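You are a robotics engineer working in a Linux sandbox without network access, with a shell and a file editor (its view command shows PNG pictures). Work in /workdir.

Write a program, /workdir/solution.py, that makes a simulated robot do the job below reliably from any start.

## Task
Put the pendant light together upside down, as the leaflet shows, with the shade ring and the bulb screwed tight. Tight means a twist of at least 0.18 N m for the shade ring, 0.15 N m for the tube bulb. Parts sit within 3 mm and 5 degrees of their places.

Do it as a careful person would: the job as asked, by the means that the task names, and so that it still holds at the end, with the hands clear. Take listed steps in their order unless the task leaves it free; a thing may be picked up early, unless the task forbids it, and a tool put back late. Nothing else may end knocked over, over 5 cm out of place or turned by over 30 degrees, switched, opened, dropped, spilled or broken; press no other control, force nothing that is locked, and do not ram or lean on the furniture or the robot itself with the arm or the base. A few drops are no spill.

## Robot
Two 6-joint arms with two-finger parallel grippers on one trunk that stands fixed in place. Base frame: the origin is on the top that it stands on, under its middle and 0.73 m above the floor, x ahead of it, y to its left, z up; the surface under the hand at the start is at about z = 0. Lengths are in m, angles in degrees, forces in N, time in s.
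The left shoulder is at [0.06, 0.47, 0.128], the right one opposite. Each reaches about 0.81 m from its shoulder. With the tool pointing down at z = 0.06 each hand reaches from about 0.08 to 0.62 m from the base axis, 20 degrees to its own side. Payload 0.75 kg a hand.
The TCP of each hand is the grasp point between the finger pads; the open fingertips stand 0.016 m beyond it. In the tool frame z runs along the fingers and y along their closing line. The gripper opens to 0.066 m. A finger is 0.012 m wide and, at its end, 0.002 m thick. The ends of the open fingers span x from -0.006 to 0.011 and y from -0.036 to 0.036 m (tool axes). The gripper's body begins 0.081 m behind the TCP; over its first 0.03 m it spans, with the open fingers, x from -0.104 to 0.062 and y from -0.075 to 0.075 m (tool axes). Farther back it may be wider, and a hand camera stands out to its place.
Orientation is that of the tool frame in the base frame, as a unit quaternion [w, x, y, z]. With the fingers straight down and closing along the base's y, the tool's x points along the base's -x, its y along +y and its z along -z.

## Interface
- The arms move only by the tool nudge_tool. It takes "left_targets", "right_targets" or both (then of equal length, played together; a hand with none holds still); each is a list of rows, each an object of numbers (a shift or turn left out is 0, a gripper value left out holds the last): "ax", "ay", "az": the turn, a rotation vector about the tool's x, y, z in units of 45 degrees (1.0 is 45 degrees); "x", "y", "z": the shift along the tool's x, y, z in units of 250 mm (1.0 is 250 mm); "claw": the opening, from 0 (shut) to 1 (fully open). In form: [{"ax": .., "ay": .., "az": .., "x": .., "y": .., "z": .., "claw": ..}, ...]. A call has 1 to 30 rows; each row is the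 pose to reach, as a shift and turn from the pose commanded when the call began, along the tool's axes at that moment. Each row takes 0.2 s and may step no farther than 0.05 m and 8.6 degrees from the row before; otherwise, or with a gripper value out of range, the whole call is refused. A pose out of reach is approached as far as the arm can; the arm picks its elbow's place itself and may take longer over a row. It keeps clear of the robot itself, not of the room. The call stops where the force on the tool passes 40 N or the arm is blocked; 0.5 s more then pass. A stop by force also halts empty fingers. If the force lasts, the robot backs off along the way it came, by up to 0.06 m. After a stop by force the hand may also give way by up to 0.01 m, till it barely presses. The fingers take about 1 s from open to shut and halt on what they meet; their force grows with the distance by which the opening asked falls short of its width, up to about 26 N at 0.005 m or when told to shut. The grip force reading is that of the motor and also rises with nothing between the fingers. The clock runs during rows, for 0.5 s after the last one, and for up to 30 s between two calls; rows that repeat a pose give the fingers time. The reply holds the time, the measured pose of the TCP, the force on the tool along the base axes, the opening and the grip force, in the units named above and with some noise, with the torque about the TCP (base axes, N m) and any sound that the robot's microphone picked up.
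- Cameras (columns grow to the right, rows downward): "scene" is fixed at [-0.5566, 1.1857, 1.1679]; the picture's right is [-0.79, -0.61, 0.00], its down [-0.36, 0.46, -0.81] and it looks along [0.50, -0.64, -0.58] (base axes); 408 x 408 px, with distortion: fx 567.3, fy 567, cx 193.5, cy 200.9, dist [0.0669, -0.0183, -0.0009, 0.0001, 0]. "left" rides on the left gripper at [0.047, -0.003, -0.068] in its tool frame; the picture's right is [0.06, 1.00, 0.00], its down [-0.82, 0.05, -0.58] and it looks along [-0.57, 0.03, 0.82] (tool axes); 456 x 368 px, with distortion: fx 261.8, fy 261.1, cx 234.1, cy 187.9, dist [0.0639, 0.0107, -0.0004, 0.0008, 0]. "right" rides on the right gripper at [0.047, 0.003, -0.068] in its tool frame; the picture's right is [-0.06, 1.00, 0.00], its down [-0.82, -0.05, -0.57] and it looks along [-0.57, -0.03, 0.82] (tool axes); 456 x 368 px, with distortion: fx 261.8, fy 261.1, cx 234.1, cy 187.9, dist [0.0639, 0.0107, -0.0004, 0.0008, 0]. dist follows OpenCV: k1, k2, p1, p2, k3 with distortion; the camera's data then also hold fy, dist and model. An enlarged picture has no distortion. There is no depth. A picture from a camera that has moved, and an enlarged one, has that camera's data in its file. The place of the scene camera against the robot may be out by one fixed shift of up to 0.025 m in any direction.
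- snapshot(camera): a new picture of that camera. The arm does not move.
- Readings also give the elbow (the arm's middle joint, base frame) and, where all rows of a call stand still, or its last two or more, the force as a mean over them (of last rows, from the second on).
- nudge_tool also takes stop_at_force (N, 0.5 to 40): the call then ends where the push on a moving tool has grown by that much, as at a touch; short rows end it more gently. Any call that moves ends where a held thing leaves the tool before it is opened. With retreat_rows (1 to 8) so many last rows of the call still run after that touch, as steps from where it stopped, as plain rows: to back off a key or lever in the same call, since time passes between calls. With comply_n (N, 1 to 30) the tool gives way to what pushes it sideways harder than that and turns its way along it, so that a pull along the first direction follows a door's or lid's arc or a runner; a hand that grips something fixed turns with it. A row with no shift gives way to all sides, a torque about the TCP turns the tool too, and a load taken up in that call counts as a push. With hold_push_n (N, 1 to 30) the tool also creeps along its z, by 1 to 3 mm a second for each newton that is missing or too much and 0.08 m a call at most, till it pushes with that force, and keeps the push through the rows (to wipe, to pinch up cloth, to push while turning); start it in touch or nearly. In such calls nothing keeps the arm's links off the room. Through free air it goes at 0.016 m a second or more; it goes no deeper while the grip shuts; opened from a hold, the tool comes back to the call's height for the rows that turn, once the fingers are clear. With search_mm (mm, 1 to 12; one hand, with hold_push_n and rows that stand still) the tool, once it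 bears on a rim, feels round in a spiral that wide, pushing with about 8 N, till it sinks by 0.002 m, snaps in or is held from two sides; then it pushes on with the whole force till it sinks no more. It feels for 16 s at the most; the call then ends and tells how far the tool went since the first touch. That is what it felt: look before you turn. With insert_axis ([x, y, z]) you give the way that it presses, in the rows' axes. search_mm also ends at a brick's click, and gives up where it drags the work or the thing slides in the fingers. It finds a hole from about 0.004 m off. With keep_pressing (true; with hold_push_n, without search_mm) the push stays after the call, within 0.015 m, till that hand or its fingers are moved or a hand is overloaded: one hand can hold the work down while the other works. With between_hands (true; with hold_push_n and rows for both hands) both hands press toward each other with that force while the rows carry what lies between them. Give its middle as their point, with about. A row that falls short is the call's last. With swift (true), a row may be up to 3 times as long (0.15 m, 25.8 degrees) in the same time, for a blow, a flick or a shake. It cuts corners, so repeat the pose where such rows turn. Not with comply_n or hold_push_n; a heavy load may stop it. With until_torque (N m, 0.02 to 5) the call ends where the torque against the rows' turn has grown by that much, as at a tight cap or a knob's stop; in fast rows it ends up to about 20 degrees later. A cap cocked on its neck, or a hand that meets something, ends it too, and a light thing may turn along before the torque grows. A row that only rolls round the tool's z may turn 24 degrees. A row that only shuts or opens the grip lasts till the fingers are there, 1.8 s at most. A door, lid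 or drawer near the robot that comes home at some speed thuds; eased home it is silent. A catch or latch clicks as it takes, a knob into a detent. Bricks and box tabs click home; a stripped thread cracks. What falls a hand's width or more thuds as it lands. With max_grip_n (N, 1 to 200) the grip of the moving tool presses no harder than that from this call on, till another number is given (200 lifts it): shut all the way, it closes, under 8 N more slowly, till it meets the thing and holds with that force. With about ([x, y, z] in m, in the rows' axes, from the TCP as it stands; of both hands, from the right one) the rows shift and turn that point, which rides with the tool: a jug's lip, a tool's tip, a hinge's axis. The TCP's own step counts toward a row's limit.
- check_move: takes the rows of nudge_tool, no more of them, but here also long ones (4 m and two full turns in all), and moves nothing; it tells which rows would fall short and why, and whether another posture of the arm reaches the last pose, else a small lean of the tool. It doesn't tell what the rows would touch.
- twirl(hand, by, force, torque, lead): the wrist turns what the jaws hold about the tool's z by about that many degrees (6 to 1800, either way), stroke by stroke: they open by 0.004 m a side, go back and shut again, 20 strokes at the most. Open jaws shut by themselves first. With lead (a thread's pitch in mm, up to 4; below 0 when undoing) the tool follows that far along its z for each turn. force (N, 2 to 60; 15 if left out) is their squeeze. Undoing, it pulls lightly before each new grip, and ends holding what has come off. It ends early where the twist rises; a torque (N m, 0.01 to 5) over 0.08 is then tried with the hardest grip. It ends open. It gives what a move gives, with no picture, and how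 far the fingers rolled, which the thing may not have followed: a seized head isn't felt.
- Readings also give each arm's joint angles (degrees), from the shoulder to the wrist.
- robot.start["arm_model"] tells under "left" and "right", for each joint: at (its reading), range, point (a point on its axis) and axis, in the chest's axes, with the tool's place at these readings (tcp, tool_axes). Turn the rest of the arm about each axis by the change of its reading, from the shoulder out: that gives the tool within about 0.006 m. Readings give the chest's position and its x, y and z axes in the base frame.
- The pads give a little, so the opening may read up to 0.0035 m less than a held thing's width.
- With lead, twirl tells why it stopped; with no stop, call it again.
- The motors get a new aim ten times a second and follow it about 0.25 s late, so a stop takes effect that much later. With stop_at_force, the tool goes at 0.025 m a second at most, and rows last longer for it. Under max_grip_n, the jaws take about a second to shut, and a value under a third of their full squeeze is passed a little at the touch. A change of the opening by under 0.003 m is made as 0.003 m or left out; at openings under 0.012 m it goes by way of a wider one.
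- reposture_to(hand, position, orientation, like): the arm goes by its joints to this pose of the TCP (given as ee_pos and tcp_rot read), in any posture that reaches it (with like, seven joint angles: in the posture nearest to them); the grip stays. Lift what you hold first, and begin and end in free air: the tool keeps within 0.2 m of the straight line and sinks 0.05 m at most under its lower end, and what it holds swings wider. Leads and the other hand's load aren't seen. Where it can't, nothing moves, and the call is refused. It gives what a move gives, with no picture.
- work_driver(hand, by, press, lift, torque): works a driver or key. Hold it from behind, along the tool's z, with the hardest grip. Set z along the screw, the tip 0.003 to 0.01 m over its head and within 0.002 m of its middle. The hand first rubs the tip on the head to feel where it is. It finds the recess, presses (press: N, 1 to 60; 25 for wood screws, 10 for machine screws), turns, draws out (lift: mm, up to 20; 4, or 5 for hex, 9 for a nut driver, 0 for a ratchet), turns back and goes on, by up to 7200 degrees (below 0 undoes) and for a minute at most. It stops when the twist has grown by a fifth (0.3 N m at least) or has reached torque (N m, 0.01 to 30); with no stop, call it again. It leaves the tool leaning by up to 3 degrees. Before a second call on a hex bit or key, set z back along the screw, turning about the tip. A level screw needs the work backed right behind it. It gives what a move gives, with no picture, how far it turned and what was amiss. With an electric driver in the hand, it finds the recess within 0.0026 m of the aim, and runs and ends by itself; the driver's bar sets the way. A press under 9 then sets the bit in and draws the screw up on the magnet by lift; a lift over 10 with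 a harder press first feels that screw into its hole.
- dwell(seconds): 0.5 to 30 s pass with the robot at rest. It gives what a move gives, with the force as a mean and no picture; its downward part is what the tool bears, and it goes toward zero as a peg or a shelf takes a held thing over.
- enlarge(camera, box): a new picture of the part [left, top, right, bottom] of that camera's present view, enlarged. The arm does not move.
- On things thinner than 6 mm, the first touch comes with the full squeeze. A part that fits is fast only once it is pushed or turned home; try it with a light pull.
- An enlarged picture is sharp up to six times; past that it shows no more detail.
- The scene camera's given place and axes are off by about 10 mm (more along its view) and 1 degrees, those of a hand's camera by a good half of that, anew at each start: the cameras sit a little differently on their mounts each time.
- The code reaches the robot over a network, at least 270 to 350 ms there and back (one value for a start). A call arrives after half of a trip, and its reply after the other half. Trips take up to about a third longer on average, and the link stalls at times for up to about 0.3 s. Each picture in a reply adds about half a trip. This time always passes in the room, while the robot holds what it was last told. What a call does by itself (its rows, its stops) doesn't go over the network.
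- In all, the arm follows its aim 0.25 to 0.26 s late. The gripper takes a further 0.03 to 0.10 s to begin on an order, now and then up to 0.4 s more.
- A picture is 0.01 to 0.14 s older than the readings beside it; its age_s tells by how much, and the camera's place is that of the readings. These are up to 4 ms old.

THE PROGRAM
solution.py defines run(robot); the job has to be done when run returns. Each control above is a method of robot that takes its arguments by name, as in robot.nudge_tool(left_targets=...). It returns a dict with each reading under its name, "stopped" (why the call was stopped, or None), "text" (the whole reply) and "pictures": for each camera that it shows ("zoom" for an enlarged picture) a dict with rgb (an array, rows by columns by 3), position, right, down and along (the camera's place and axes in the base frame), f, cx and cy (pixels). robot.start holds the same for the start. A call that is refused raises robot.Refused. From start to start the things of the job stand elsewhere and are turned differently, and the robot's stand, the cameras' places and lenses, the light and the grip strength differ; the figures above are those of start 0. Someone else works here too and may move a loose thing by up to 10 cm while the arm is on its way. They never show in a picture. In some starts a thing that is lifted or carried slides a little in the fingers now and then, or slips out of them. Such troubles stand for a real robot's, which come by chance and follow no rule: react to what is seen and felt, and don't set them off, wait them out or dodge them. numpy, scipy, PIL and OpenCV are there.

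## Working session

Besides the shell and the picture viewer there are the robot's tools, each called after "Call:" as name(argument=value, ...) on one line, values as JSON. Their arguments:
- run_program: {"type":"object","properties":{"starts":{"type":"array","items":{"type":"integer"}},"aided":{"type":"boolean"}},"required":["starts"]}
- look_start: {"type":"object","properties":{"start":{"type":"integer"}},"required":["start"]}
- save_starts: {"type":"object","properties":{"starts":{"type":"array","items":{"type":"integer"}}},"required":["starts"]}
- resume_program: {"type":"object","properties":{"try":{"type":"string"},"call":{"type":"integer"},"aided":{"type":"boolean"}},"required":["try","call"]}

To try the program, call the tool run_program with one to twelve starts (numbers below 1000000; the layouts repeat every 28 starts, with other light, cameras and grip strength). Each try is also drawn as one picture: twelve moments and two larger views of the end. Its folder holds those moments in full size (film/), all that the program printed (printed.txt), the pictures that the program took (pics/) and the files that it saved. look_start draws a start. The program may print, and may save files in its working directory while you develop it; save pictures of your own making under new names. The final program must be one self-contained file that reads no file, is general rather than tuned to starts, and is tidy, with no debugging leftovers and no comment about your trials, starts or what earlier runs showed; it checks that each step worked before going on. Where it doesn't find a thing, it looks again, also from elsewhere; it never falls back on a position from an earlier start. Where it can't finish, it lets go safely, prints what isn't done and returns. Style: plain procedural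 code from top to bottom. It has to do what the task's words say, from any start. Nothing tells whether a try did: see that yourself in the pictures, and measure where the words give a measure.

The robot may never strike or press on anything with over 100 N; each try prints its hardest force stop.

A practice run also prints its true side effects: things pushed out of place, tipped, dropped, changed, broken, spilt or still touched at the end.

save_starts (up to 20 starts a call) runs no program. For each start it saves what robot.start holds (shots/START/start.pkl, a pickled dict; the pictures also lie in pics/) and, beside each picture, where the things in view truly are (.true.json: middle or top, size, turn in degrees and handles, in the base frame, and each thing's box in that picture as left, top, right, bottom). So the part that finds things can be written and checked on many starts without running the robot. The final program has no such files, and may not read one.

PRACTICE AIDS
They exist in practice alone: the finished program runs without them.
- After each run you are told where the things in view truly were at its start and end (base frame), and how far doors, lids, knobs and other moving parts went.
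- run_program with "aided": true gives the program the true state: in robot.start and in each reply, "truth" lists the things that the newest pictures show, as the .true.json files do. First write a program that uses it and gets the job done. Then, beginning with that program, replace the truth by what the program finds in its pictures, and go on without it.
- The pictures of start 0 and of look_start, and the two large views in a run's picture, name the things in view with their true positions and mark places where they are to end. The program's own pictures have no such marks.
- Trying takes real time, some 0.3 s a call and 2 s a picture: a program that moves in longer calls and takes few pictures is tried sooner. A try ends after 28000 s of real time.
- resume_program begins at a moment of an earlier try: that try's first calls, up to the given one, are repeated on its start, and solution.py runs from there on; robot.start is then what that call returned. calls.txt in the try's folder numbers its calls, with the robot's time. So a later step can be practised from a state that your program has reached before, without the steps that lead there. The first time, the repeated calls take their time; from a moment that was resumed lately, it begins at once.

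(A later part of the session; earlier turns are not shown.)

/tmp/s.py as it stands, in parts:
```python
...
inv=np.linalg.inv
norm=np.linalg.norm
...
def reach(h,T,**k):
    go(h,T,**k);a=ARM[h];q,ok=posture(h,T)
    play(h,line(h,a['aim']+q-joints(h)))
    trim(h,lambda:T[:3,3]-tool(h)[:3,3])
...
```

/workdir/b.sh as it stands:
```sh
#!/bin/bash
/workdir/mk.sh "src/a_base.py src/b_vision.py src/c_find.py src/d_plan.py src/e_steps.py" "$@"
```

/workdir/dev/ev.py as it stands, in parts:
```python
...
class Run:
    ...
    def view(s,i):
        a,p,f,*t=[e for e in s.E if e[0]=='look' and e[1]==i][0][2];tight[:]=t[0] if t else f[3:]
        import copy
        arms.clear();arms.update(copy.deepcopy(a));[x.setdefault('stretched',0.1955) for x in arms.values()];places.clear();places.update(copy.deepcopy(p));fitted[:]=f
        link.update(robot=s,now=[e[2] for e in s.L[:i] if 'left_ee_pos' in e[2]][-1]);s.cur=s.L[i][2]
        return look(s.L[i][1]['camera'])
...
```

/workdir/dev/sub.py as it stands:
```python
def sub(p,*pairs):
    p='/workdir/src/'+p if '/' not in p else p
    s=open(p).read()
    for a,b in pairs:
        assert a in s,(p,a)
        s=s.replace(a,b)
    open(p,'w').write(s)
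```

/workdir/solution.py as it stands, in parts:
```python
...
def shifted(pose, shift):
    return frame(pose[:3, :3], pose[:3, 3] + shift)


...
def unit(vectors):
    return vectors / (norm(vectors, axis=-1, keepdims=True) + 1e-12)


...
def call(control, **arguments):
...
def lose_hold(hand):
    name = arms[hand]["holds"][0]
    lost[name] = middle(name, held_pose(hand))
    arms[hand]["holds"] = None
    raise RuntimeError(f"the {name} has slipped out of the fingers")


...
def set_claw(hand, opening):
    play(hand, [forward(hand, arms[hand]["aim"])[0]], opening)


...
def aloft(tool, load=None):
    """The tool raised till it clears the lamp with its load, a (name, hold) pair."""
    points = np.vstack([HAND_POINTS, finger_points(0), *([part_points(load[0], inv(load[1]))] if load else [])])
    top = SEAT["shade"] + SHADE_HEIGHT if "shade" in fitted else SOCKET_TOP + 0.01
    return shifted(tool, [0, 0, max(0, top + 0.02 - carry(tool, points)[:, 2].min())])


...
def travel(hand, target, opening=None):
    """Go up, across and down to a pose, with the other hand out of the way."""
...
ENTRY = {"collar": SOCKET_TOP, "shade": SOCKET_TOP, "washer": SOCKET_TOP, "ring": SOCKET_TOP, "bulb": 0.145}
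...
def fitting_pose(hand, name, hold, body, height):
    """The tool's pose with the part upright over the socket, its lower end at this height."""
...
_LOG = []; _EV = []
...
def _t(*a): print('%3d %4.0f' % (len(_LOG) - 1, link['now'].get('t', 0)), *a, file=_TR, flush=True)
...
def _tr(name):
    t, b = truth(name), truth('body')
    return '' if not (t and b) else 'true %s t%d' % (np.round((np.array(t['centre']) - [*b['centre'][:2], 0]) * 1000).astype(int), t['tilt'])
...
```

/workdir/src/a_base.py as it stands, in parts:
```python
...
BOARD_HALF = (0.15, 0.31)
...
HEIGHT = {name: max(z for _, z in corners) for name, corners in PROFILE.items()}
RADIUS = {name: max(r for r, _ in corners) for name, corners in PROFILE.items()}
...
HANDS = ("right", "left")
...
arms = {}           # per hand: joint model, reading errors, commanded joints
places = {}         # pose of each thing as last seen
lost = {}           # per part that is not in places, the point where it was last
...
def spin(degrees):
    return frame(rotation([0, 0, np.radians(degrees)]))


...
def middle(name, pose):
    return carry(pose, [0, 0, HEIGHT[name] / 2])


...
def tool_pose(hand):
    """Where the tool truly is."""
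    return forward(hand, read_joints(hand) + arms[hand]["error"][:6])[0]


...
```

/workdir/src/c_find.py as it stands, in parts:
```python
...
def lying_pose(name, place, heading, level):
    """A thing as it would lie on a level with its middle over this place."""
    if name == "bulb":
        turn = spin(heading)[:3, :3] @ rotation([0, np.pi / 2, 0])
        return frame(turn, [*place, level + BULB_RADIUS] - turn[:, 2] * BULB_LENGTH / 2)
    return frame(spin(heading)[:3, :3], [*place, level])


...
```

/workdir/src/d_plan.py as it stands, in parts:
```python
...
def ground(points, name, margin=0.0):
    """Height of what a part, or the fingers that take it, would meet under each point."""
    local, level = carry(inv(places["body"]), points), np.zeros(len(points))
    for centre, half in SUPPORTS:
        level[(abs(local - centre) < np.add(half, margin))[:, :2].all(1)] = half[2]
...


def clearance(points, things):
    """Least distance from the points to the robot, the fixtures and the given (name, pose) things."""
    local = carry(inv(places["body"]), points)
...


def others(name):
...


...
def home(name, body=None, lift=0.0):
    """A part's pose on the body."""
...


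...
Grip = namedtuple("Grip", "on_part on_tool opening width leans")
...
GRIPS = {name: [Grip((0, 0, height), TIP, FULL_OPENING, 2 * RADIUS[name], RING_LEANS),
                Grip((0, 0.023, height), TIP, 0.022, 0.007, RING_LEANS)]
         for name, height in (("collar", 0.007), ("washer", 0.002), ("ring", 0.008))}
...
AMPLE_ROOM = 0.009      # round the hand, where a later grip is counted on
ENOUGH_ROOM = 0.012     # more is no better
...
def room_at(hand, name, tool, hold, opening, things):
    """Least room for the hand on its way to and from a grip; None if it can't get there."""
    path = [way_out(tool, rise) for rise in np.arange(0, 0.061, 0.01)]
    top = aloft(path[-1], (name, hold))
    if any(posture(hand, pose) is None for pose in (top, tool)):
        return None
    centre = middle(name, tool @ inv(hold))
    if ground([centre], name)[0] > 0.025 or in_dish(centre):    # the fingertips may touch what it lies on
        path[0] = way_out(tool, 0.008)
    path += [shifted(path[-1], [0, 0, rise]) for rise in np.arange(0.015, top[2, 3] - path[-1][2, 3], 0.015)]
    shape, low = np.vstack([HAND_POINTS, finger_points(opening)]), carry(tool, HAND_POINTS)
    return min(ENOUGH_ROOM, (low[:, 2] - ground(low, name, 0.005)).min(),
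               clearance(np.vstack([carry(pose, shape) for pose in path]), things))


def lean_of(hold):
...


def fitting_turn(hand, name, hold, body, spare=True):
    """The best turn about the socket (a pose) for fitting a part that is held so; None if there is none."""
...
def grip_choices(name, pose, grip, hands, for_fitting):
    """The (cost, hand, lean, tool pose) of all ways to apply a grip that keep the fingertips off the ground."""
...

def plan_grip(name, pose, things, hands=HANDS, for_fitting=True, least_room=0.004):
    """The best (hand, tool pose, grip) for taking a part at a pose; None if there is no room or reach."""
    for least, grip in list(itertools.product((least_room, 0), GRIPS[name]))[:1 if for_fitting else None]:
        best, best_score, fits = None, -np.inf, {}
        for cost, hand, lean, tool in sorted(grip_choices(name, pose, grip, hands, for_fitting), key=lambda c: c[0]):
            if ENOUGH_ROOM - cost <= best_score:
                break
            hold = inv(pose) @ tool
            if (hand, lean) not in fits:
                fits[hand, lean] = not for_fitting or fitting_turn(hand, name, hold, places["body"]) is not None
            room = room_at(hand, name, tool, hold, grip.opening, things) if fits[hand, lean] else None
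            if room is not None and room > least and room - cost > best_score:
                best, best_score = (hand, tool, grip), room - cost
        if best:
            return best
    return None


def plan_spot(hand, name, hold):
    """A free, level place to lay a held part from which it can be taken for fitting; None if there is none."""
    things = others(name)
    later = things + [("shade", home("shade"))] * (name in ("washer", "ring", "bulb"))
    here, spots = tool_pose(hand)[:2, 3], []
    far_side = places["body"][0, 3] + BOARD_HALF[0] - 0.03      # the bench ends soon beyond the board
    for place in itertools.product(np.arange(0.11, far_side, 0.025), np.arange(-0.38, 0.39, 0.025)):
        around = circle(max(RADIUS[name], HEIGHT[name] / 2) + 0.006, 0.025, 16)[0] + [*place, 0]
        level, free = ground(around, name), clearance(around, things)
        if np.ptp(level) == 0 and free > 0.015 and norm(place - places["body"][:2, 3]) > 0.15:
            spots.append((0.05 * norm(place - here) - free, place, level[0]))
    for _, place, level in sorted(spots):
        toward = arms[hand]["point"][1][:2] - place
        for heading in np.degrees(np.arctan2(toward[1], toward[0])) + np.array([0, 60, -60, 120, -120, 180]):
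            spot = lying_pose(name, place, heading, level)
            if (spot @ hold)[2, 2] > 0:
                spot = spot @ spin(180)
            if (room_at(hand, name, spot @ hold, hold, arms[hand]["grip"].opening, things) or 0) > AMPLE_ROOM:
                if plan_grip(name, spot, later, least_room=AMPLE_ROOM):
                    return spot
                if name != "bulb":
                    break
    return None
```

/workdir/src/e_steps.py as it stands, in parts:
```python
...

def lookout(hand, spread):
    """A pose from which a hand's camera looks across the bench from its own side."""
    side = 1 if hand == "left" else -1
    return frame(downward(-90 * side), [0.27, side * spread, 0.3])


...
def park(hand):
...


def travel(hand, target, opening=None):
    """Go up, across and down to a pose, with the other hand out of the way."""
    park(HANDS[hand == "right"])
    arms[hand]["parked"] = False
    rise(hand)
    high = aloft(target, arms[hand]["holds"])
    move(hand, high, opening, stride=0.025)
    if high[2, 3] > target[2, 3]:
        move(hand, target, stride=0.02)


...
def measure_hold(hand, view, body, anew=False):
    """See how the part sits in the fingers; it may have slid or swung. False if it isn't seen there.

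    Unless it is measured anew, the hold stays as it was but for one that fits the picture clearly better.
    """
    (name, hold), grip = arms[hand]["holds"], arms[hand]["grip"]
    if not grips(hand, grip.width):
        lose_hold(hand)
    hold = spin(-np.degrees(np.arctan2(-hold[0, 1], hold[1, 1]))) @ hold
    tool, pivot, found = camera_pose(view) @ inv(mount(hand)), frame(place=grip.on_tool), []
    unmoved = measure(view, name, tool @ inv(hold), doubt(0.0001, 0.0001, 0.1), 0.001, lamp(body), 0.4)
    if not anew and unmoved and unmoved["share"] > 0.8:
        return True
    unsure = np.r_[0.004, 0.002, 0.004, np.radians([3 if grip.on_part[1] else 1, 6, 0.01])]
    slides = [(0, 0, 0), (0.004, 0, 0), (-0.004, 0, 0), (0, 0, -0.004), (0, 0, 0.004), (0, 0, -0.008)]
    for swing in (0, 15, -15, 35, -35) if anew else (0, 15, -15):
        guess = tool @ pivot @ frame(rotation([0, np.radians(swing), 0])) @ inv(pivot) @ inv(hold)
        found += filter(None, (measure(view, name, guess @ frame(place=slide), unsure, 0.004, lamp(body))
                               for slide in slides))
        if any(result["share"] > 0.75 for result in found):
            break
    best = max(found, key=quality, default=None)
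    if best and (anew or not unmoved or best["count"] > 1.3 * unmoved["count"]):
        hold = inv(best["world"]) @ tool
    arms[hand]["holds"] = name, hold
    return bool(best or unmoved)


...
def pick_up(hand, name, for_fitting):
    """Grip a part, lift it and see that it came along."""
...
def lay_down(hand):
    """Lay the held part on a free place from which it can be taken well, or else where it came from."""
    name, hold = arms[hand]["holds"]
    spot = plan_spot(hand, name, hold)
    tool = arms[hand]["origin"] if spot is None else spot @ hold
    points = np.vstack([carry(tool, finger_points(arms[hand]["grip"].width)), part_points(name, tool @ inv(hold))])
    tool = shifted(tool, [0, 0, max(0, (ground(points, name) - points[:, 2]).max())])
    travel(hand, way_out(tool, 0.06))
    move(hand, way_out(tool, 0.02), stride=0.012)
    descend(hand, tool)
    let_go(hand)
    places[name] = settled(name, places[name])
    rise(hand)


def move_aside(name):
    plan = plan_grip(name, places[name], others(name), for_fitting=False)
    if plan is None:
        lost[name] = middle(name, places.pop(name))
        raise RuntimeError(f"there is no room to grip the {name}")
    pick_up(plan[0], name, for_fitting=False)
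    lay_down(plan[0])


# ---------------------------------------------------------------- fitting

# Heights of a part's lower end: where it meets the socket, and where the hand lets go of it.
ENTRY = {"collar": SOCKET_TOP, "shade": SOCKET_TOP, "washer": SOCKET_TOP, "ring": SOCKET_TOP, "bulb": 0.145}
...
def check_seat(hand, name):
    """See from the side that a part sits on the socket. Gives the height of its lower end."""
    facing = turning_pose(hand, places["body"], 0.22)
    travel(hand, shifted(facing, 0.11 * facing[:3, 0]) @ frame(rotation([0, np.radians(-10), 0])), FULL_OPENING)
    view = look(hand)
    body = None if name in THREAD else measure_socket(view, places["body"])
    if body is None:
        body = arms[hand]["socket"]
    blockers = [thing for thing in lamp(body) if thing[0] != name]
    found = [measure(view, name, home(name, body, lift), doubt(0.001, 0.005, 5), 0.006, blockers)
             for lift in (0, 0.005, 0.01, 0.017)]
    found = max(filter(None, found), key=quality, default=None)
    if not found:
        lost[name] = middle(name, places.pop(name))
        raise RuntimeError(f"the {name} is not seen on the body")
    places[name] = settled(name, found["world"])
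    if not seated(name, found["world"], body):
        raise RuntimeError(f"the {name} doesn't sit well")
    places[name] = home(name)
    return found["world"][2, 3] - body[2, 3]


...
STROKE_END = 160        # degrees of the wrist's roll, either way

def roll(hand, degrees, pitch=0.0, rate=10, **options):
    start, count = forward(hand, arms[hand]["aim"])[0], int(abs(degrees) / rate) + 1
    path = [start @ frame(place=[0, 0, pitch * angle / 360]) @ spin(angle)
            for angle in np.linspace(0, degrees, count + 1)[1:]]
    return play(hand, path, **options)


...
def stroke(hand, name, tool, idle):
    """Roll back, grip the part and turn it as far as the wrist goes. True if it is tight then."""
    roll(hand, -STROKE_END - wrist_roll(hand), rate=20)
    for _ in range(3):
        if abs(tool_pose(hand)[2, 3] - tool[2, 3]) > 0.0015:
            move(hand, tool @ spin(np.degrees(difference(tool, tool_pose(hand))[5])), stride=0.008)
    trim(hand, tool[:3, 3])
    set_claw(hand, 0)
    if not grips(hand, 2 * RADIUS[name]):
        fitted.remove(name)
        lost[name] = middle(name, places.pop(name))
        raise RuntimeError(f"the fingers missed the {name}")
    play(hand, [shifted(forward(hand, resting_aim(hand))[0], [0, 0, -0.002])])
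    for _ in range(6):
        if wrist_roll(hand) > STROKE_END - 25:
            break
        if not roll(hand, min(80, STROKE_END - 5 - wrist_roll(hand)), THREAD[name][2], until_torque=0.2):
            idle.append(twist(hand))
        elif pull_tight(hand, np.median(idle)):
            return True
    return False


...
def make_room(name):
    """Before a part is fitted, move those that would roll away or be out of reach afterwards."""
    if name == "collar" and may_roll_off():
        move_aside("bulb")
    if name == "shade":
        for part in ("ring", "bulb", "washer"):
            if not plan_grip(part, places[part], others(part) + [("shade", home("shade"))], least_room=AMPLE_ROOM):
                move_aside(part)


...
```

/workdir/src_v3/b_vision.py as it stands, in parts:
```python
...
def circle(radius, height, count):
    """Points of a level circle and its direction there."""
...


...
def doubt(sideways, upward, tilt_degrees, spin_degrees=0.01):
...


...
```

```bash
cd /workdir && echo == 44; grep -B12 -A5 "not seen on" runs/031_start44/trace.txt | cut -c1-150; echo == 43;  grep -B5 -A1 "sits badly" runs/031_start43/trace.txt | cut -c1-150; echo == 36;  grep -B3 -A3 "bulb has slipped" runs/031_start36/trace.txt | cut -c1-150
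```

```text
== 44
334  565 SEAT bulb s74 n114 z+10.1 true [  0   0 187] t0
340  576   claw right 0 w 0.041 tcp [  3.1   1.1 191.4] true [  0   0 187] t0
346  589   claw right 0.056 w 0.056 tcp [  3.1   1.5 189. ] true [  0   0 184] t0
349  596   claw right 0 w 0.0413 tcp [  4.    2.1 190.4] true [  0   0 184] t0
355  609   claw right 0.056 w 0.056 tcp [  3.5   3.2 187.6] true [  0   0 181] t0
364  623   claw right 0 w 0.0408 tcp [  5.1   2.6 192.4] true [  0   0 181] t0
370  636   claw right 0.056 w 0.0555 tcp [  3.    2.1 189.1] true [  0   0 177] t0
373  644   claw right 0 w 0.0415 tcp [  3.5   1.4 188.7] true [  0   0 177] t0
376  648 STOP stopped in row 9 (right hand): the torque grew by the amount asked; the commanded pose is now the measured one
378  653   tight True idle 0.08 twist 0.83 q6 -5 true [  1   0 176] t0
379  654   claw right 0.056 w 0.0565 tcp [  3.7   1.2 187.7] true [  0   0 176] t0
380  655   claw right 0.066 w 0.066 tcp [  3.8   1.2 187.8] true [  0   0 176] t0
384  660 TROUBLE none RuntimeError: the bulb is not seen on the body ['screw', 'check_seat']
385  661   claw right 0.07200000000000001 w 0.066 tcp [-48.3 -95.4 216.7] true [  0   0 176] t0
388  669 sought bulb [ -1.   -1.  179.3] t0 true [  0   0 176] t0
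393  680   claw right 0 w 0.0413 tcp [  4.    2.  188.6] true [  0   0 176] t0
395  681 STOP stopped in row 2 (right hand): the torque grew by the amount asked; the commanded pose is now the measured one
399  686   tight True idle 0.10 twist 1.01 q6 -154 true [  0   0 176] t0
== 43
321  582   down False [  1.   -1.2 210.9] t1 true [  0   2 214] t26
328  590   lowered [  2.    0.5 191.4] t2 true [  1   3 195] t25 F [0.3, 0.2, 6.0]
329  590   hold bulb none [54.1 -0.3 41. ] lean -50.4 side -0.1 | [  2.    0.5 191.4] t2 true [  1   3 195] t25
330  594   MOVE right [-0.8  0.4  6.4] [320.3  -9.2 238.4]
333  597   hold bulb s63 n64 [63.5 -0.7 24.6] lean -74.1 side 0.4 | [-74.  -99.  238.3] t22 true [-76 -99 241] t24
333  597 TROUBLE s63 n64 RuntimeError: the bulb sits badly in the fingers ['fit_part', 'transfer', 'put_on', 'fitting_pose']
340  614   claw right 0.062 w 0.0624 tcp [ -77.8 -203.1   39.4] true [ -86 -192   33] t90
== 36
314  538   again bulb s100 n118 [ -88.7 -254.3   33.8] t88 true [ -91 -252   34] t90
318  544   claw right 0 w 0.0405 tcp [ -84.  -264.1   30.8] true [ -91 -252   33] t90
320  546 STOP stopped in row 4 (right hand): the held thing left the tool; the commanded pose is now the measured one
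320  548 TROUBLE s100 n118 RuntimeError: the bulb has slipped out of the fingers ['fit_part', 'transfer', 'pick_up', 'move', 'play', 'lose_hold']
321  550   claw right 0.026 w 0.0258 tcp [ -74.9 -291.3   91.3] true [ -89 -260   34] t90
325  560 sought bulb [ -87.5 -262.9   36.1] t85 true [ -89 -260   34] t90
328  566 socket right s82 n52 [-0.4 -2.1  0.3]
```

```bash
cd /workdir && grep -B12 "sits badly" runs/031_start43/trace.txt | head -7 | cut -c1-150; grep -h "tight True" runs/03[01]*/trace.txt | awk '{print $8}' | sort -n | tr '\n' ' '; echo; grep -h "tight False" runs/03[01]*/trace.txt | wc -l; grep -h "SEAT bulb" runs/03[01]*/trace.txt | awk '{print $5}' | sort | tr '\n' ' '; python3 dev/ev.py 4 1 031_start44 334 384 031_start43 321 333
```

```text
304  555   again bulb s100 n120 [  10.1 -161.9   34.6] t87 true [  11 -160   34] t90
309  562   claw right 0 w 0.0402 tcp [  10.7 -170.8   28.8] true [   9 -160   33] t90
312  566   hold bulb s92 n90 [54.1 -0.3 41. ] lean -50.4 side -0.1 | [  10.8 -187.1   92.3] t85 true [   9 -189   95] t90
316  576   hold bulb none [54.1 -0.3 41. ] lean -50.4 side -0.1 | [  0.8  -2.2 220.4] t0 true [  0   1 223] t27
316  576   down False [  0.8  -2.2 220.4] t0 true [  0   1 223] t27
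320  582   lowered [  1.   -1.2 210.9] t1 true [  0   2 214] t26 F [-0.3, 0.1, 1.4]
321  582   hold bulb none [54.1 -0.3 41. ] lean -50.4 side -0.1 | [  1.   -1.2 210.9] t1 true [  0   2 214] t26
0.41 0.42 0.44 0.44 0.44 0.45 0.46 0.47 0.47 0.48 0.49 0.49 0.50 0.52 0.56 0.57 0.57 0.58 0.59 0.59 0.61 0.62 0.62 0.65 0.67 0.67 0.69 0.69 0.70 0.72 0.72 0.83 0.84 0.85 0.86 0.87 0.95 0.95 0.97 0.99 1.00 1.01 1.06 1.18 1.22 1.22 1.28 
0
s60 s64 s68 s71 s72 s73 s74 s76 s78 s81 s82 s82 s82 s82 s83 s83 s83 s83 s83 s83 s84 s84 s84 s84 s85 s85 s86 s86 s86 s86 s86 s86 s87 s87 s87 s87 s87 s87 s88 s88 s88 s89 s89 s91 
```

View /workdir/pics/m.png

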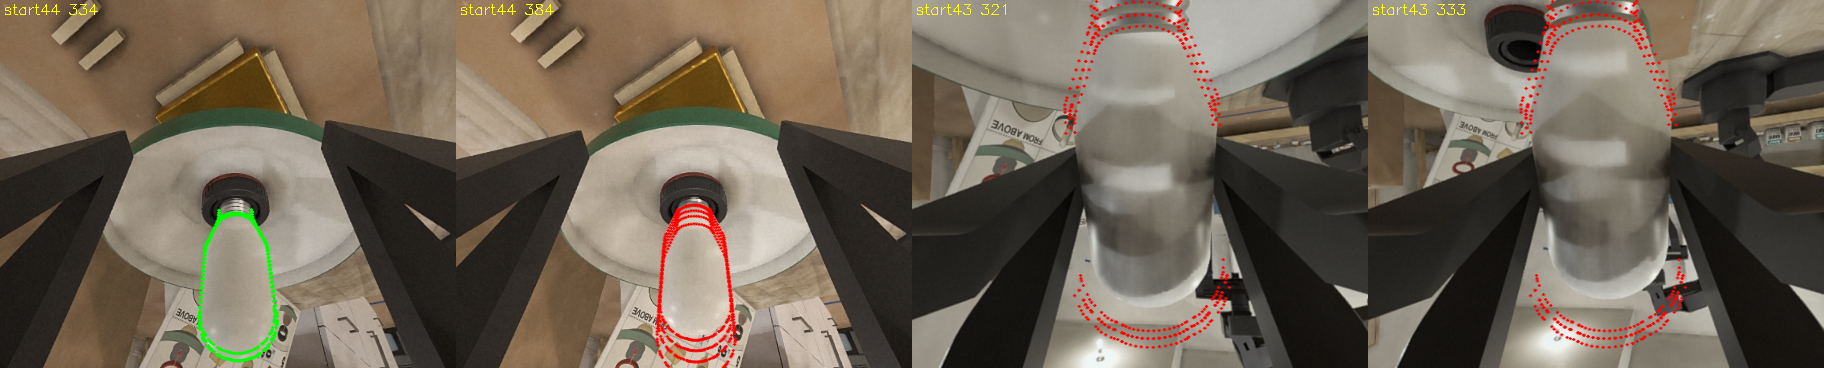

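```bash
cd /workdir && cat > /tmp/x.py <<'E'
exec(open('/workdir/dev/ev.py').read().split("if __name__")[0])
R=Run('031_start33')
for i in (123,333,402):
    v=R.view(i);h='left';arms[h]['grip']=Grip(*arms[h]['grip']);measure_hold(h,v,places['body'],True);name,hold=arms[h]['holds']
    print(i,lean_of(hold),list(places))
    _r,_p=room_at,plan_grip;log=[];depth=[0]
    def room_at(*a):
        r=_r(*a)
        if not depth[0]:log.append(('room',(middle(name,a[2]@inv(hold))[:2]*1000).astype(int).tolist(),None if r is None else round(r*1000)))
        return r
    def plan_grip(*a,**k):
        depth[0]=1;r=_p(*a,**k);depth[0]=0;log.append(('plan',r is not None));return r
    t=time.time();s=plan_spot(h,name,hold);print(s is not None,time.time()-t)
    room_at,plan_grip=_r,_p
    from collections import Counter
    print(Counter((l[0],l[-1]) for l in log).most_common(12)); print([l[1:] for l in log if l[0]=='room' and l[2] is not None and l[2]>4][:12])
E
python3 /tmp/x.py
```

```text
123 -86.08652903425497 ['body', 'shade', 'washer', 'ring', 'collar']
False 0.20389795303344727
[(('room', None), 120)]
[]
333 -128.1189504996468 ['body', 'collar', 'shade', 'washer', 'ring']
False 20.752317667007446
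[(('room', None), 249), (('plan', False), 40), (('room', 12), 39), (('room', -15), 22), (('room', -14), 10), (('room', -31), 3), (('room', 0), 3), (('room', -16), 2), (('room', -79), 2), (('room', 2), 2), (('room', -18), 1), (('room', -12), 1)]
[([235, 245], 12), ([235, 245], 12), ([260, 245], 12), ([260, 245], 12), ([235, 270], 12), ([235, 270], 12), ([285, 245], 12), ([285, 245], 12), ([260, 270], 12), ([260, 270], 12), ([310, 245], 12), ([310, 245], 12)]
402 128.91367207220307 ['body', 'collar', 'shade', 'washer', 'ring']
False 21.223705768585205
[(('room', None), 261), (('room', 12), 40), (('plan', False), 40), (('room', -15), 11), (('room', -14), 7), (('room', 0), 4), (('room', 3), 4), (('room', -13), 3), (('room', -59), 2), (('room', -116), 2), (('room', -38), 1), (('room', -62), 1)]
[([235, 245], 12), ([235, 245], 12), ([260, 245], 12), ([260, 245], 12), ([235, 270], 12), ([235, 270], 12), ([285, 245], 12), ([285, 245], 12), ([260, 270], 12), ([260, 270], 12), ([235, 220], 12), ([235, 220], 12)]
```

```bash
cd /workdir && python3 - <<'E'
exec(open('dev/sub.py').read())
s=open('src/d_plan.py').read()
a=s.index('def plan_grip')
s=s[:a]+'''def plan_grip(name, pose, things, hands=HANDS, for_fitting=True, least_room=0.004):
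    """The best (hand, tool pose, grip) for taking a part at a pose; None if there is no room or reach."""
    for least, grip in list(itertools.product((least_room, 0), GRIPS[name]))[:1 if for_fitting else None]:
        best, best_score, fits = None, -np.inf, {}
        for cost, hand, lean, tool in sorted(grip_choices(name, pose, grip, hands, for_fitting), key=lambda c: c[0]):
            if ENOUGH_ROOM - cost <= best_score:
                break
            hold = inv(pose) @ tool
            room = room_at(hand, name, tool, hold, grip.opening, things) if fits.get((hand, lean), True) else -1
            if room > least and room - cost > best_score:
                if for_fitting and (hand, lean) not in fits:
                    fits[hand, lean] = fitting_turn(hand, name, hold, places["body"]) is not None
                if fits.get((hand, lean), True):
                    best, best_score = (hand, tool, grip), room - cost
        if best:
            return best
    return None


def easy_to_take(name, pose):
    """Whether a part at this pose can well be gripped for fitting when its turn comes."""
    things = others(name)
    if name not in ("collar", "shade"):
        things = [thing for thing in things if thing[0] != "shade"] + [("shade", home("shade"))]
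    return plan_grip(name, pose, things, least_room=AMPLE_ROOM) is not None


def free_places(name, near):
    """The (place, level) pairs where a part has level room to lie, the roomy and near ones first."""
    far_side = places["body"][0, 3] + BOARD_HALF[0] - 0.03      # the bench ends soon beyond the board
    spots, chosen = [], []
    for place in itertools.product(np.arange(0.11, far_side, 0.025), np.arange(-0.38, 0.39, 0.025)):
        around = circle(max(RADIUS[name], HEIGHT[name] / 2) + 0.006, 0.025, 16)[0] + [*place, 0]
        level, free = ground(around, name), clearance(around, others(name))
        if np.ptp(level) == 0 and free > 0.015 and norm(place - places["body"][:2, 3]) > 0.15:
            spots.append((0.05 * norm(place - near) - free, place, level[0]))
    for _, place, level in sorted(spots):
        if all(norm(place - other) > 0.04 for other, _ in chosen):
            chosen.append((np.array(place), level))
    return chosen


def plan_spot(hand, name, hold, grip, near):
    """A pose to lay a held part in, if possible one from which it is easy to take; None if there is none."""
    second_best = None
    for place, level in free_places(name, near):
        toward = arms[hand]["point"][1][:2] - place
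        for heading in np.degrees(np.arctan2(toward[1], toward[0])) + np.array(sorted(range(-150, 181, 30), key=abs)):
            spot = lying_pose(name, place, heading, level)
            if (spot @ hold)[2, 2] > 0:
                spot = spot @ spin(180)
            if room_at(hand, name, spot @ hold, hold, grip.opening, others(name)) > AMPLE_ROOM:
                if easy_to_take(name, spot):
                    return spot
                second_best = spot if second_best is None else second_best
                if name != "bulb":
                    break
    return second_best
'''
open('src/d_plan.py','w').write(s)
sub('d_plan.py',
("on its way to and from a grip; None if it can't get there.","on its way to and from a grip; below zero if it can't get there."),
("""for pose in (top, tool)):
        return None""","""for pose in (top, tool)):
        return -1"""))
sub('e_steps.py',
("spot = plan_spot(hand, name, hold)","""spot = plan_spot(hand, name, hold, arms[hand]["grip"], tool_pose(hand)[:2, 3])"""),
("""def move_aside(name):
    plan = plan_grip(name, places[name], others(name), for_fitting=False)
    if plan is None:
        lost[name] = middle(name, places.pop(name))
        raise RuntimeError(f"there is no room to grip the {name}")
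    pick_up(plan[0], name, for_fitting=False)
    lay_down(plan[0])
""",'''def move_aside(name):
    """Lay a part in a better place, with the hand that grips it best unless only the other has room for it."""
    best = plan_grip(name, places[name], others(name), for_fitting=False)
    if best is None:
        lost[name] = middle(name, places.pop(name))
        raise RuntimeError(f"there is no room to grip the {name}")
    plans = filter(None, [best, plan_grip(name, places[name], others(name), [other_hand(best[0])], False)])
    hand = next((hand for hand, tool, grip in plans
                 if plan_spot(hand, name, inv(places[name]) @ tool, grip, tool[:2, 3]) is not None), best[0])
    pick_up(hand, name, for_fitting=False)
    lay_down(hand)
'''),
("""park(HANDS[hand == "right"])""","park(other_hand(hand))"),
("def lookout(","""def other_hand(hand):
    return "left" if hand == "right" else "right"


def lookout("""),
("""            if not plan_grip(part, places[part], others(part) + [("shade", home("shade"))], least_room=AMPLE_ROOM):""","""            if not easy_to_take(part, places[part]):"""),
("for swing in (0, 15, -15, 35, -35) if anew else (0, 15, -15):","for swing in (0, 15, -15, 30, -30):"),
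("doubt(0.001, 0.005, 5), 0.006, blockers)","doubt(0.001, 0.005, 5), 0.006, blockers, 0.5)"),
("def roll(hand, degrees, pitch=0.0, rate=10, **options):","def roll(hand, degrees, pitch=0.0, rate=4, **options):"),
("roll(hand, min(80, STROKE_END","roll(hand, min(105, STROKE_END"))
E
cat > /tmp/x.py <<'E'
exec(open('/workdir/dev/ev.py').read().split("if __name__")[0])
R=Run('031_start33')
for i in (123,333,402):
    v=R.view(i);h='left';arms[h]['grip']=Grip(*arms[h]['grip']);measure_hold(h,v,places['body'],True);name,hold=arms[h]['holds']
    t=time.time();s=plan_spot(h,name,hold,arms[h]['grip'],tool_pose(h)[:2,3]);print(s is not None and (middle(name,s)*1000,easy_to_take(name,s)),time.time()-t)
v=R.view(95);name='bulb'
for hs in (HANDS,['right']):
    t=time.time();p=plan_grip(name,places[name],others(name),hs,False);print(p and (p[0],p[2].opening,plan_spot(p[0],name,inv(places[name])@p[1],p[2],p[1][:2,3]) is not None),time.time()-t)
R=Run('031_start43')
for i in (316,321,333):
    v=R.view(i);h='right';arms[h]['grip']=Grip(*arms[h]['grip']);t=time.time();print(measure_hold(h,v,places['body']),lean_of(arms[h]['holds'][1]),time.time()-t)
E
python3 /tmp/x.py
```

```text
False 0.18308067321777344
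(array([235. , 245. ,  33.5]), True) 0.399829626083374
(array([235. , 245. ,  33.5]), True) 0.3990957736968994
('left', 0.04, True) 0.8384289741516113
('right', 0.04, True) 1.125314712524414
True -75.77060279613163 1.2084860801696777
False -50.3824104823418 1.2207913398742676
True -72.22036118460909 0.9439542293548584
```

```bash
cd /workdir && cat > dev/drop.py <<'E'

# ---- dev only: let parts fall near the socket, to practise the recoveries
MOST_TROUBLES = 20
_put_on = put_on; _DROPPED = set()
def put_on(hand, body):
    name, hold = arms[hand]['holds']
    if name in _DROPS and name not in _DROPPED:
        _DROPPED.add(name)
        rng = np.random.default_rng(int(abs(_LOG[0][2]['left_ee_pos'][0]) * 1e4) + 7919 * len(name) + ord(name[0]) + _SEED)
        p = fitting_pose(hand, name, hold, body, ENTRY[name] + 0.024)
        d = unit((arms[hand]['origin'][:3, 3] - body[:3, 3]) * [1, 1, 0]) * rng.uniform(0, _FAR)
        travel(hand, aloft(shifted(p, d), (name, hold)))
        set_claw(hand, arms[hand]['grip'].opening); call('dwell', seconds=2)
        _t('DROP', name, d * 1000, _tr(name))
        lose_hold(hand)
    return _put_on(hand, body)
E
./b.sh; echo "_DROPS=('washer','ring','bulb');_SEED=0;_FAR=0.11" >> solution.py; cat dev/drop.py >> solution.py; python3 -m py_compile solution.py
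cat > dev/tr.sh <<'E'
#!/bin/bash
# short story of runs
for d in /workdir/runs/$1_start${2:-*}; do echo "== $(basename $d)"; grep -E "DROP|TROUBLE|sought|laid|PICK.*False|force on" $d/trace.txt | sed -E 's/RuntimeError: //; s/TROUBLE (s[0-9]+ n[0-9]+|none|None)/T/; s/ \[.(fit_part|screw|seek|survey).*//; s/^ *([0-9]+) +[0-9]+/\1/; s/ +/ /g' | cut -c1-110 | uniq -f1 | head -${3:-14}; done
E
chmod +x dev/tr.sh
```

```text
(no output)
```

Call:
run_program(starts=[45,46,47,48,49,51,52,53], aided=true)

```text
start 45: the program ran to its end; ended at 2852 s after 1270 calls; force stops 0; side effects: none; picture: runs/032_start45/film.png
truly, at the start (base frame, m): brass collar middle [0.129, -0.018, 0.018], turned 65.0 degrees; enamel shade middle [0.215, 0.244, 0.034], turned -72.0 degrees; fibre washer middle [0.325, -0.15, 0.022], turned -90.0 degrees; shade ring middle [0.126, -0.162, 0.019], turned -152.0 degrees; tube bulb middle [0.409, -0.211, 0.034], turned -103.0 degrees; pendant body middle [0.265, -0.01, 0.077], turned -90.0 degrees; light kit board middle [0.265, -0.01, 0.017], turned -90.0 degrees; leaflet middle [0.518, 0.37, 0.133], turned -90.0 degrees
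truly, at the end (base frame, m): enamel shade middle [0.264, -0.009, 0.145], turned -88.0 degrees; fibre washer middle [0.265, -0.011, 0.129], turned 14.0 degrees; shade ring middle [0.265, -0.01, 0.138], turned 151.0 degrees; tube bulb middle [0.309, -0.004, 0.155], turned 2.0 degrees; leaflet middle [0.518, 0.37, 0.133], turned -90.0 degrees
Trouble: the washer has slipped out of the fingers.
Trouble: the ring has slipped out of the fingers.
Trouble: the bulb has slipped out of the fingers.
Trouble: the bulb is not in sight.
Trouble: the bulb is no longer there.
Trouble: the bulb is no longer there.
Trouble: the bulb is no longer there.
Trouble: the bulb is no longer there.
Trouble: the bulb is no longer there.
Trouble: the bulb is no longer there.
Trouble: the bulb is no longer there.
Trouble: the bulb is not in sight.
Trouble: the bulb is no longer there.
Trouble: the bulb is no longer there.
Trouble: the bulb is no longer there.
Trouble: the bulb is no longer there.
Trouble: the bulb is no longer there.
Trouble: the bulb is no longer there.
Trouble: the bulb is no longer there.
Trouble: the bulb is no longer there.
Not done: the bulb is not fitted.

start 46: the program ran to its end; ended at 5722 s after 2275 calls; force stops 0; side effects: none; picture: runs/032_start46/film.png
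truly, at the start (base frame, m): brass collar middle [0.423, -0.375, 0.006], turned -30.0 degrees; enamel shade middle [0.354, 0.173, 0.034], turned -90.0 degrees; fibre washer middle [0.375, -0.15, 0.022], turned -90.0 degrees; shade ring middle [0.243, -0.137, 0.019], turned -171.0 degrees; tube bulb middle [0.463, -0.144, 0.034], turned 166.0 degrees; pendant body middle [0.315, -0.01, 0.077], turned -90.0 degrees; light kit board middle [0.315, -0.01, 0.017], turned -90.0 degrees; leaflet middle [0.568, 0.37, 0.133], turned -90.0 degrees
truly, at the end (base frame, m): enamel shade middle [0.314, -0.011, 0.146], turned -139.0 degrees; fibre washer middle [0.314, -0.01, 0.129], turned -142.0 degrees; shade ring middle [0.315, -0.009, 0.138], turned -179.0 degrees; tube bulb middle [0.258, -0.248, 0.034], turned 107.0 degrees; leaflet middle [0.568, 0.37, 0.133], turned -90.0 degrees
Trouble: the washer has slipped out of the fingers.
Trouble: the ring has slipped out of the fingers.
Trouble: the ring is not both tight and home.
Trouble: the ring doesn't lie still.
Trouble: the ring is not both tight and home.
Trouble: the ring is not both tight and home.
Trouble: the ring is not both tight and home.
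Trouble: the ring is no longer there.
Trouble: the ring doesn't lie still.
Trouble: the ring doesn't lie still.
Trouble: the ring is not both tight and home.
Trouble: the ring is not both tight and home.
Trouble: the ring is not both tight and home.
Trouble: the ring is not both tight and home.
Trouble: the ring is not both tight and home.
Trouble: the ring is not both tight and home.
Trouble: the ring is not both tight and home.
Trouble: the ring doesn't sit well.
Trouble: the ring doesn't lie still.
Trouble: the ring is not both tight and home.
Not done: the ring is not fitted, the bulb is not fitted.

start 47: the program ran to its end; ended at 772 s after 395 calls; force stops 0; side effects: none; picture: runs/032_start47/film.png
truly, at the start (base frame, m): brass collar middle [0.433, -0.368, 0.018], turned 61.0 degrees; enamel shade middle [0.225, 0.155, 0.034], turned -112.0 degrees; fibre washer middle [0.375, -0.2, 0.022], turned -90.0 degrees; shade ring middle [0.347, -0.378, 0.016], turned -53.0 degrees; tube bulb middle [0.446, -0.258, 0.034], turned -51.0 degrees; leaflet middle [0.568, 0.32, 0.133], turned -90.0 degrees; pendant body middle [0.315, -0.06, 0.077], turned -90.0 degrees; light kit board middle [0.315, -0.06, 0.017], turned -90.0 degrees
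truly, at the end (base frame, m): brass collar middle [0.315, -0.061, 0.118], turned 33.0 degrees; enamel shade middle [0.314, -0.061, 0.145], turned -116.0 degrees; fibre washer middle [0.315, -0.061, 0.129], turned -116.0 degrees; shade ring middle [0.315, -0.06, 0.138], turned 51.0 degrees; tube bulb middle [0.315, -0.06, 0.176], turned -169.0 degrees; leaflet middle [0.568, 0.32, 0.133], turned -90.0 degrees
Trouble: the washer has slipped out of the fingers.
Trouble: the ring has slipped out of the fingers.
Trouble: the bulb has slipped out of the fingers.
The pendant light is together.

start 48: the program ran to its end; ended at 1682 s after 738 calls; force stops 0; side effects: none; picture: runs/032_start48/film.png
truly, at the start (base frame, m): brass collar middle [0.349, -0.114, 0.018], turned 5.0 degrees; enamel shade middle [0.21, 0.275, 0.034], turned 177.0 degrees; fibre washer middle [0.275, -0.1, 0.022], turned -90.0 degrees; shade ring middle [0.126, -0.079, 0.019], turned 177.0 degrees; tube bulb middle [0.2, -0.314, 0.022], turned -78.0 degrees; pendant body middle [0.215, 0.04, 0.077], turned -90.0 degrees; light kit board middle [0.215, 0.04, 0.017], turned -90.0 degrees; leaflet middle [0.468, 0.42, 0.133], turned -90.0 degrees
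truly, at the end (base frame, m): enamel shade middle [0.215, 0.041, 0.145], turned 130.0 degrees; fibre washer middle [0.215, 0.04, 0.129], turned -153.0 degrees; shade ring middle [0.215, 0.04, 0.138], turned 42.0 degrees; tube bulb middle [0.265, -0.353, 0.022], turned -91.0 degrees; leaflet middle [0.468, 0.42, 0.133], turned -90.0 degrees
Trouble: the washer has slipped out of the fingers.
Trouble: the washer has slipped out of the fingers.
Trouble: the washer doesn't sit well.
Trouble: the washer has slipped out of the fingers.
Trouble: the ring has slipped out of the fingers.
Trouble: the bulb can't be gripped for fitting.
Trouble: the bulb can't be gripped for fitting.
Trouble: the bulb can't be gripped for fitting.
Trouble: the bulb can't be gripped for fitting.
Trouble: the bulb can't be gripped for fitting.
Trouble: the bulb can't be gripped for fitting.
Trouble: the bulb can't be gripped for fitting.
Trouble: the bulb can't be gripped for fitting.
Trouble: the bulb can't be gripped for fitting.
Trouble: the bulb can't be gripped for fitting.
Trouble: the bulb can't be gripped for fitting.
Trouble: the bulb can't be gripped for fitting.
Trouble: the bulb can't be gripped for fitting.
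Trouble: the bulb can't be gripped for fitting.
Trouble: the bulb can't be gripped for fitting.
Not done: the bulb is not fitted.

start 49: the program ran to its end; ended at 2628 s after 1214 calls; force stops 0; side effects: none; picture: runs/032_start49/film.png
truly, at the start (base frame, m): brass collar middle [0.299, -0.092, 0.018], turned -175.0 degrees; enamel shade middle [0.328, 0.246, 0.034], turned -112.0 degrees; fibre washer middle [0.375, -0.1, 0.022], turned -90.0 degrees; shade ring middle [0.172, -0.149, 0.019], turned 119.0 degrees; tube bulb middle [0.141, -0.103, 0.025], turned -93.0 degrees; pendant body middle [0.315, 0.04, 0.077], turned -90.0 degrees; light kit board middle [0.315, 0.04, 0.017], turned -90.0 degrees; leaflet middle [0.568, 0.42, 0.133], turned -90.0 degrees
truly, at the end (base frame, m): enamel shade middle [0.314, 0.04, 0.145], turned -142.0 degrees; fibre washer middle [0.316, 0.04, 0.129], turned 86.0 degrees; shade ring middle [0.315, 0.04, 0.138], turned 9.0 degrees; tube bulb middle [0.3, -0.028, 0.178], turned 98.0 degrees; leaflet middle [0.568, 0.42, 0.133], turned -90.0 degrees
Trouble: the washer has slipped out of the fingers.
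Trouble: the ring has slipped out of the fingers.
Trouble: the ring is no longer there.
Trouble: the bulb has slipped out of the fingers.
Trouble: the bulb is not in sight.
Trouble: the bulb is not in sight.
Trouble: the bulb is not seen on the body.
Trouble: the bulb is not in sight.
Trouble: the bulb is not in sight.
Trouble: the bulb is not in sight.
Trouble: the bulb is not in sight.
Trouble: the bulb is not in sight.
Trouble: the bulb is not in sight.
Trouble: the bulb is not in sight.
Trouble: the bulb is not in sight.
Trouble: the bulb is not in sight.
Trouble: the bulb is not in sight.
Trouble: the bulb is no longer there.
Trouble: the bulb is not in sight.
Trouble: the bulb is not in sight.
Not done: the bulb is not fitted.

start 51: the program ran to its end; ended at 1898 s after 822 calls; force stops 0; side effects: none; picture: runs/032_start51/film.png
truly, at the start (base frame, m): brass collar middle [0.342, -0.214, 0.018], turned -92.0 degrees; enamel shade middle [0.238, 0.222, 0.034], turned -179.0 degrees; fibre washer middle [0.275, -0.1, 0.022], turned -90.0 degrees; shade ring middle [0.223, -0.276, 0.017], turned -115.0 degrees; tube bulb middle [0.206, -0.143, 0.034], turned 170.0 degrees; pendant body middle [0.215, 0.04, 0.077], turned -90.0 degrees; light kit board middle [0.215, 0.04, 0.017], turned -90.0 degrees; leaflet middle [0.468, 0.42, 0.133], turned -90.0 degrees
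truly, at the end (base frame, m): enamel shade middle [0.215, 0.04, 0.145], turned 125.0 degrees; fibre washer middle [0.214, 0.041, 0.129], turned 39.0 degrees; shade ring middle [0.215, 0.041, 0.138], turned -14.0 degrees; tube bulb middle [0.134, -0.154, 0.033], turned -43.0 degrees; leaflet middle [0.468, 0.42, 0.133], turned -90.0 degrees
Trouble: the washer has slipped out of the fingers.
Trouble: the fingers missed the washer.
Trouble: the ring has slipped out of the fingers.
Trouble: the ring is no longer there.
Trouble: the ring is no longer there.
Trouble: the ring is no longer there.
Trouble: the ring is no longer there.
Trouble: the ring is no longer there.
Trouble: the ring is no longer there.
Trouble: the bulb can't be gripped for fitting.
Trouble: the bulb can't be gripped for fitting.
Trouble: the bulb can't be gripped for fitting.
Trouble: the bulb can't be gripped for fitting.
Trouble: the bulb can't be gripped for fitting.
Trouble: the bulb can't be gripped for fitting.
Trouble: the bulb can't be gripped for fitting.
Trouble: the bulb can't be gripped for fitting.
Trouble: the bulb can't be gripped for fitting.
Trouble: the bulb can't be gripped for fitting.
Trouble: the bulb can't be gripped for fitting.
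Not done: the bulb is not fitted.

start 52: the program ran to its end; ended at 6020 s after 2362 calls; force stops 0; side effects: none; picture: runs/032_start52/film.png
truly, at the start (base frame, m): brass collar middle [0.145, -0.03, 0.018], turned 98.0 degrees; enamel shade middle [0.28, 0.246, 0.034], turned -24.0 degrees; fibre washer middle [0.325, -0.15, 0.022], turned -90.0 degrees; shade ring middle [0.249, -0.178, 0.019], turned -160.0 degrees; tube bulb middle [0.402, -0.169, 0.034], turned 128.0 degrees; pendant body middle [0.265, -0.01, 0.077], turned -90.0 degrees; light kit board middle [0.265, -0.01, 0.017], turned -90.0 degrees; leaflet middle [0.518, 0.37, 0.133], turned -90.0 degrees
truly, at the end (base frame, m): brass collar middle [0.264, -0.01, 0.118], turned 68.0 degrees; enamel shade middle [0.263, -0.01, 0.146], turned 177.0 degrees; fibre washer middle [0.264, -0.01, 0.129], turned -26.0 degrees; shade ring middle [0.264, -0.01, 0.138], turned -144.0 degrees; tube bulb middle [0.4, -0.165, 0.033], turned 106.0 degrees; leaflet middle [0.518, 0.37, 0.133], turned -90.0 degrees
Trouble: the washer has slipped out of the fingers.
Trouble: the ring has slipped out of the fingers.
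Trouble: the ring is not both tight and home.
Trouble: the ring is not both tight and home.
Trouble: the ring is not both tight and home.
Trouble: the ring is not both tight and home.
Trouble: the ring is not both tight and home.
Trouble: the ring is not both tight and home.
Trouble: the ring is not both tight and home.
Trouble: the ring is not both tight and home.
Trouble: the ring is not both tight and home.
Trouble: the ring is not both tight and home.
Trouble: the ring is not both tight and home.
Trouble: the ring is not both tight and home.
Trouble: the ring is not both tight and home.
Trouble: the ring is not both tight and home.
Trouble: the ring is not both tight and home.
Trouble: the ring is not both tight and home.
Trouble: the ring is not both tight and home.
Trouble: the ring is not both tight and home.
Not done: the ring is not fitted, the bulb is not fitted.

start 53: the program ran to its end; ended at 2358 s after 1088 calls; force stops 0; side effects: none; picture: runs/032_start53/film.png
truly, at the start (base frame, m): brass collar middle [0.453, -0.17, 0.018], turned -85.0 degrees; enamel shade middle [0.337, 0.254, 0.034], turned 175.0 degrees; fibre washer middle [0.375, -0.1, 0.022], turned -90.0 degrees; shade ring middle [0.196, -0.096, 0.019], turned -65.0 degrees; tube bulb middle [0.408, -0.3, 0.023], turned -28.0 degrees; pendant body middle [0.315, 0.04, 0.077], turned -90.0 degrees; light kit board middle [0.315, 0.04, 0.017], turned -90.0 degrees; leaflet middle [0.57, 0.424, 0.133], turned -91.0 degrees
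truly, at the end (base frame, m): enamel shade middle [0.316, 0.039, 0.145], turned 147.0 degrees; fibre washer middle [0.316, 0.041, 0.129], turned 89.0 degrees; shade ring middle [0.315, 0.04, 0.138], turned -124.0 degrees; tube bulb middle [0.33, -0.029, 0.177], turned -123.0 degrees; leaflet middle [0.57, 0.424, 0.133], turned -91.0 degrees
Trouble: the collar has slipped out of the fingers.
Trouble: the washer has slipped out of the fingers.
Trouble: the ring has slipped out of the fingers.
Trouble: the bulb has slipped out of the fingers.
Trouble: the bulb is not in sight.
Trouble: the bulb is not in sight.
Trouble: the bulb is not in sight.
Trouble: the bulb is not in sight.
Trouble: the bulb is not in sight.
Trouble: the bulb is not in sight.
Trouble: the bulb is not in sight.
Trouble: the bulb is not in sight.
Trouble: the bulb is not in sight.
Trouble: the bulb is not in sight.
Trouble: the bulb is not in sight.
Trouble: the bulb is not in sight.
Trouble: the bulb is not in sight.
Trouble: the bulb is not in sight.
Trouble: the bulb is no longer there.
Trouble: the bulb is not in sight.
Not done: the bulb is not fitted.
```

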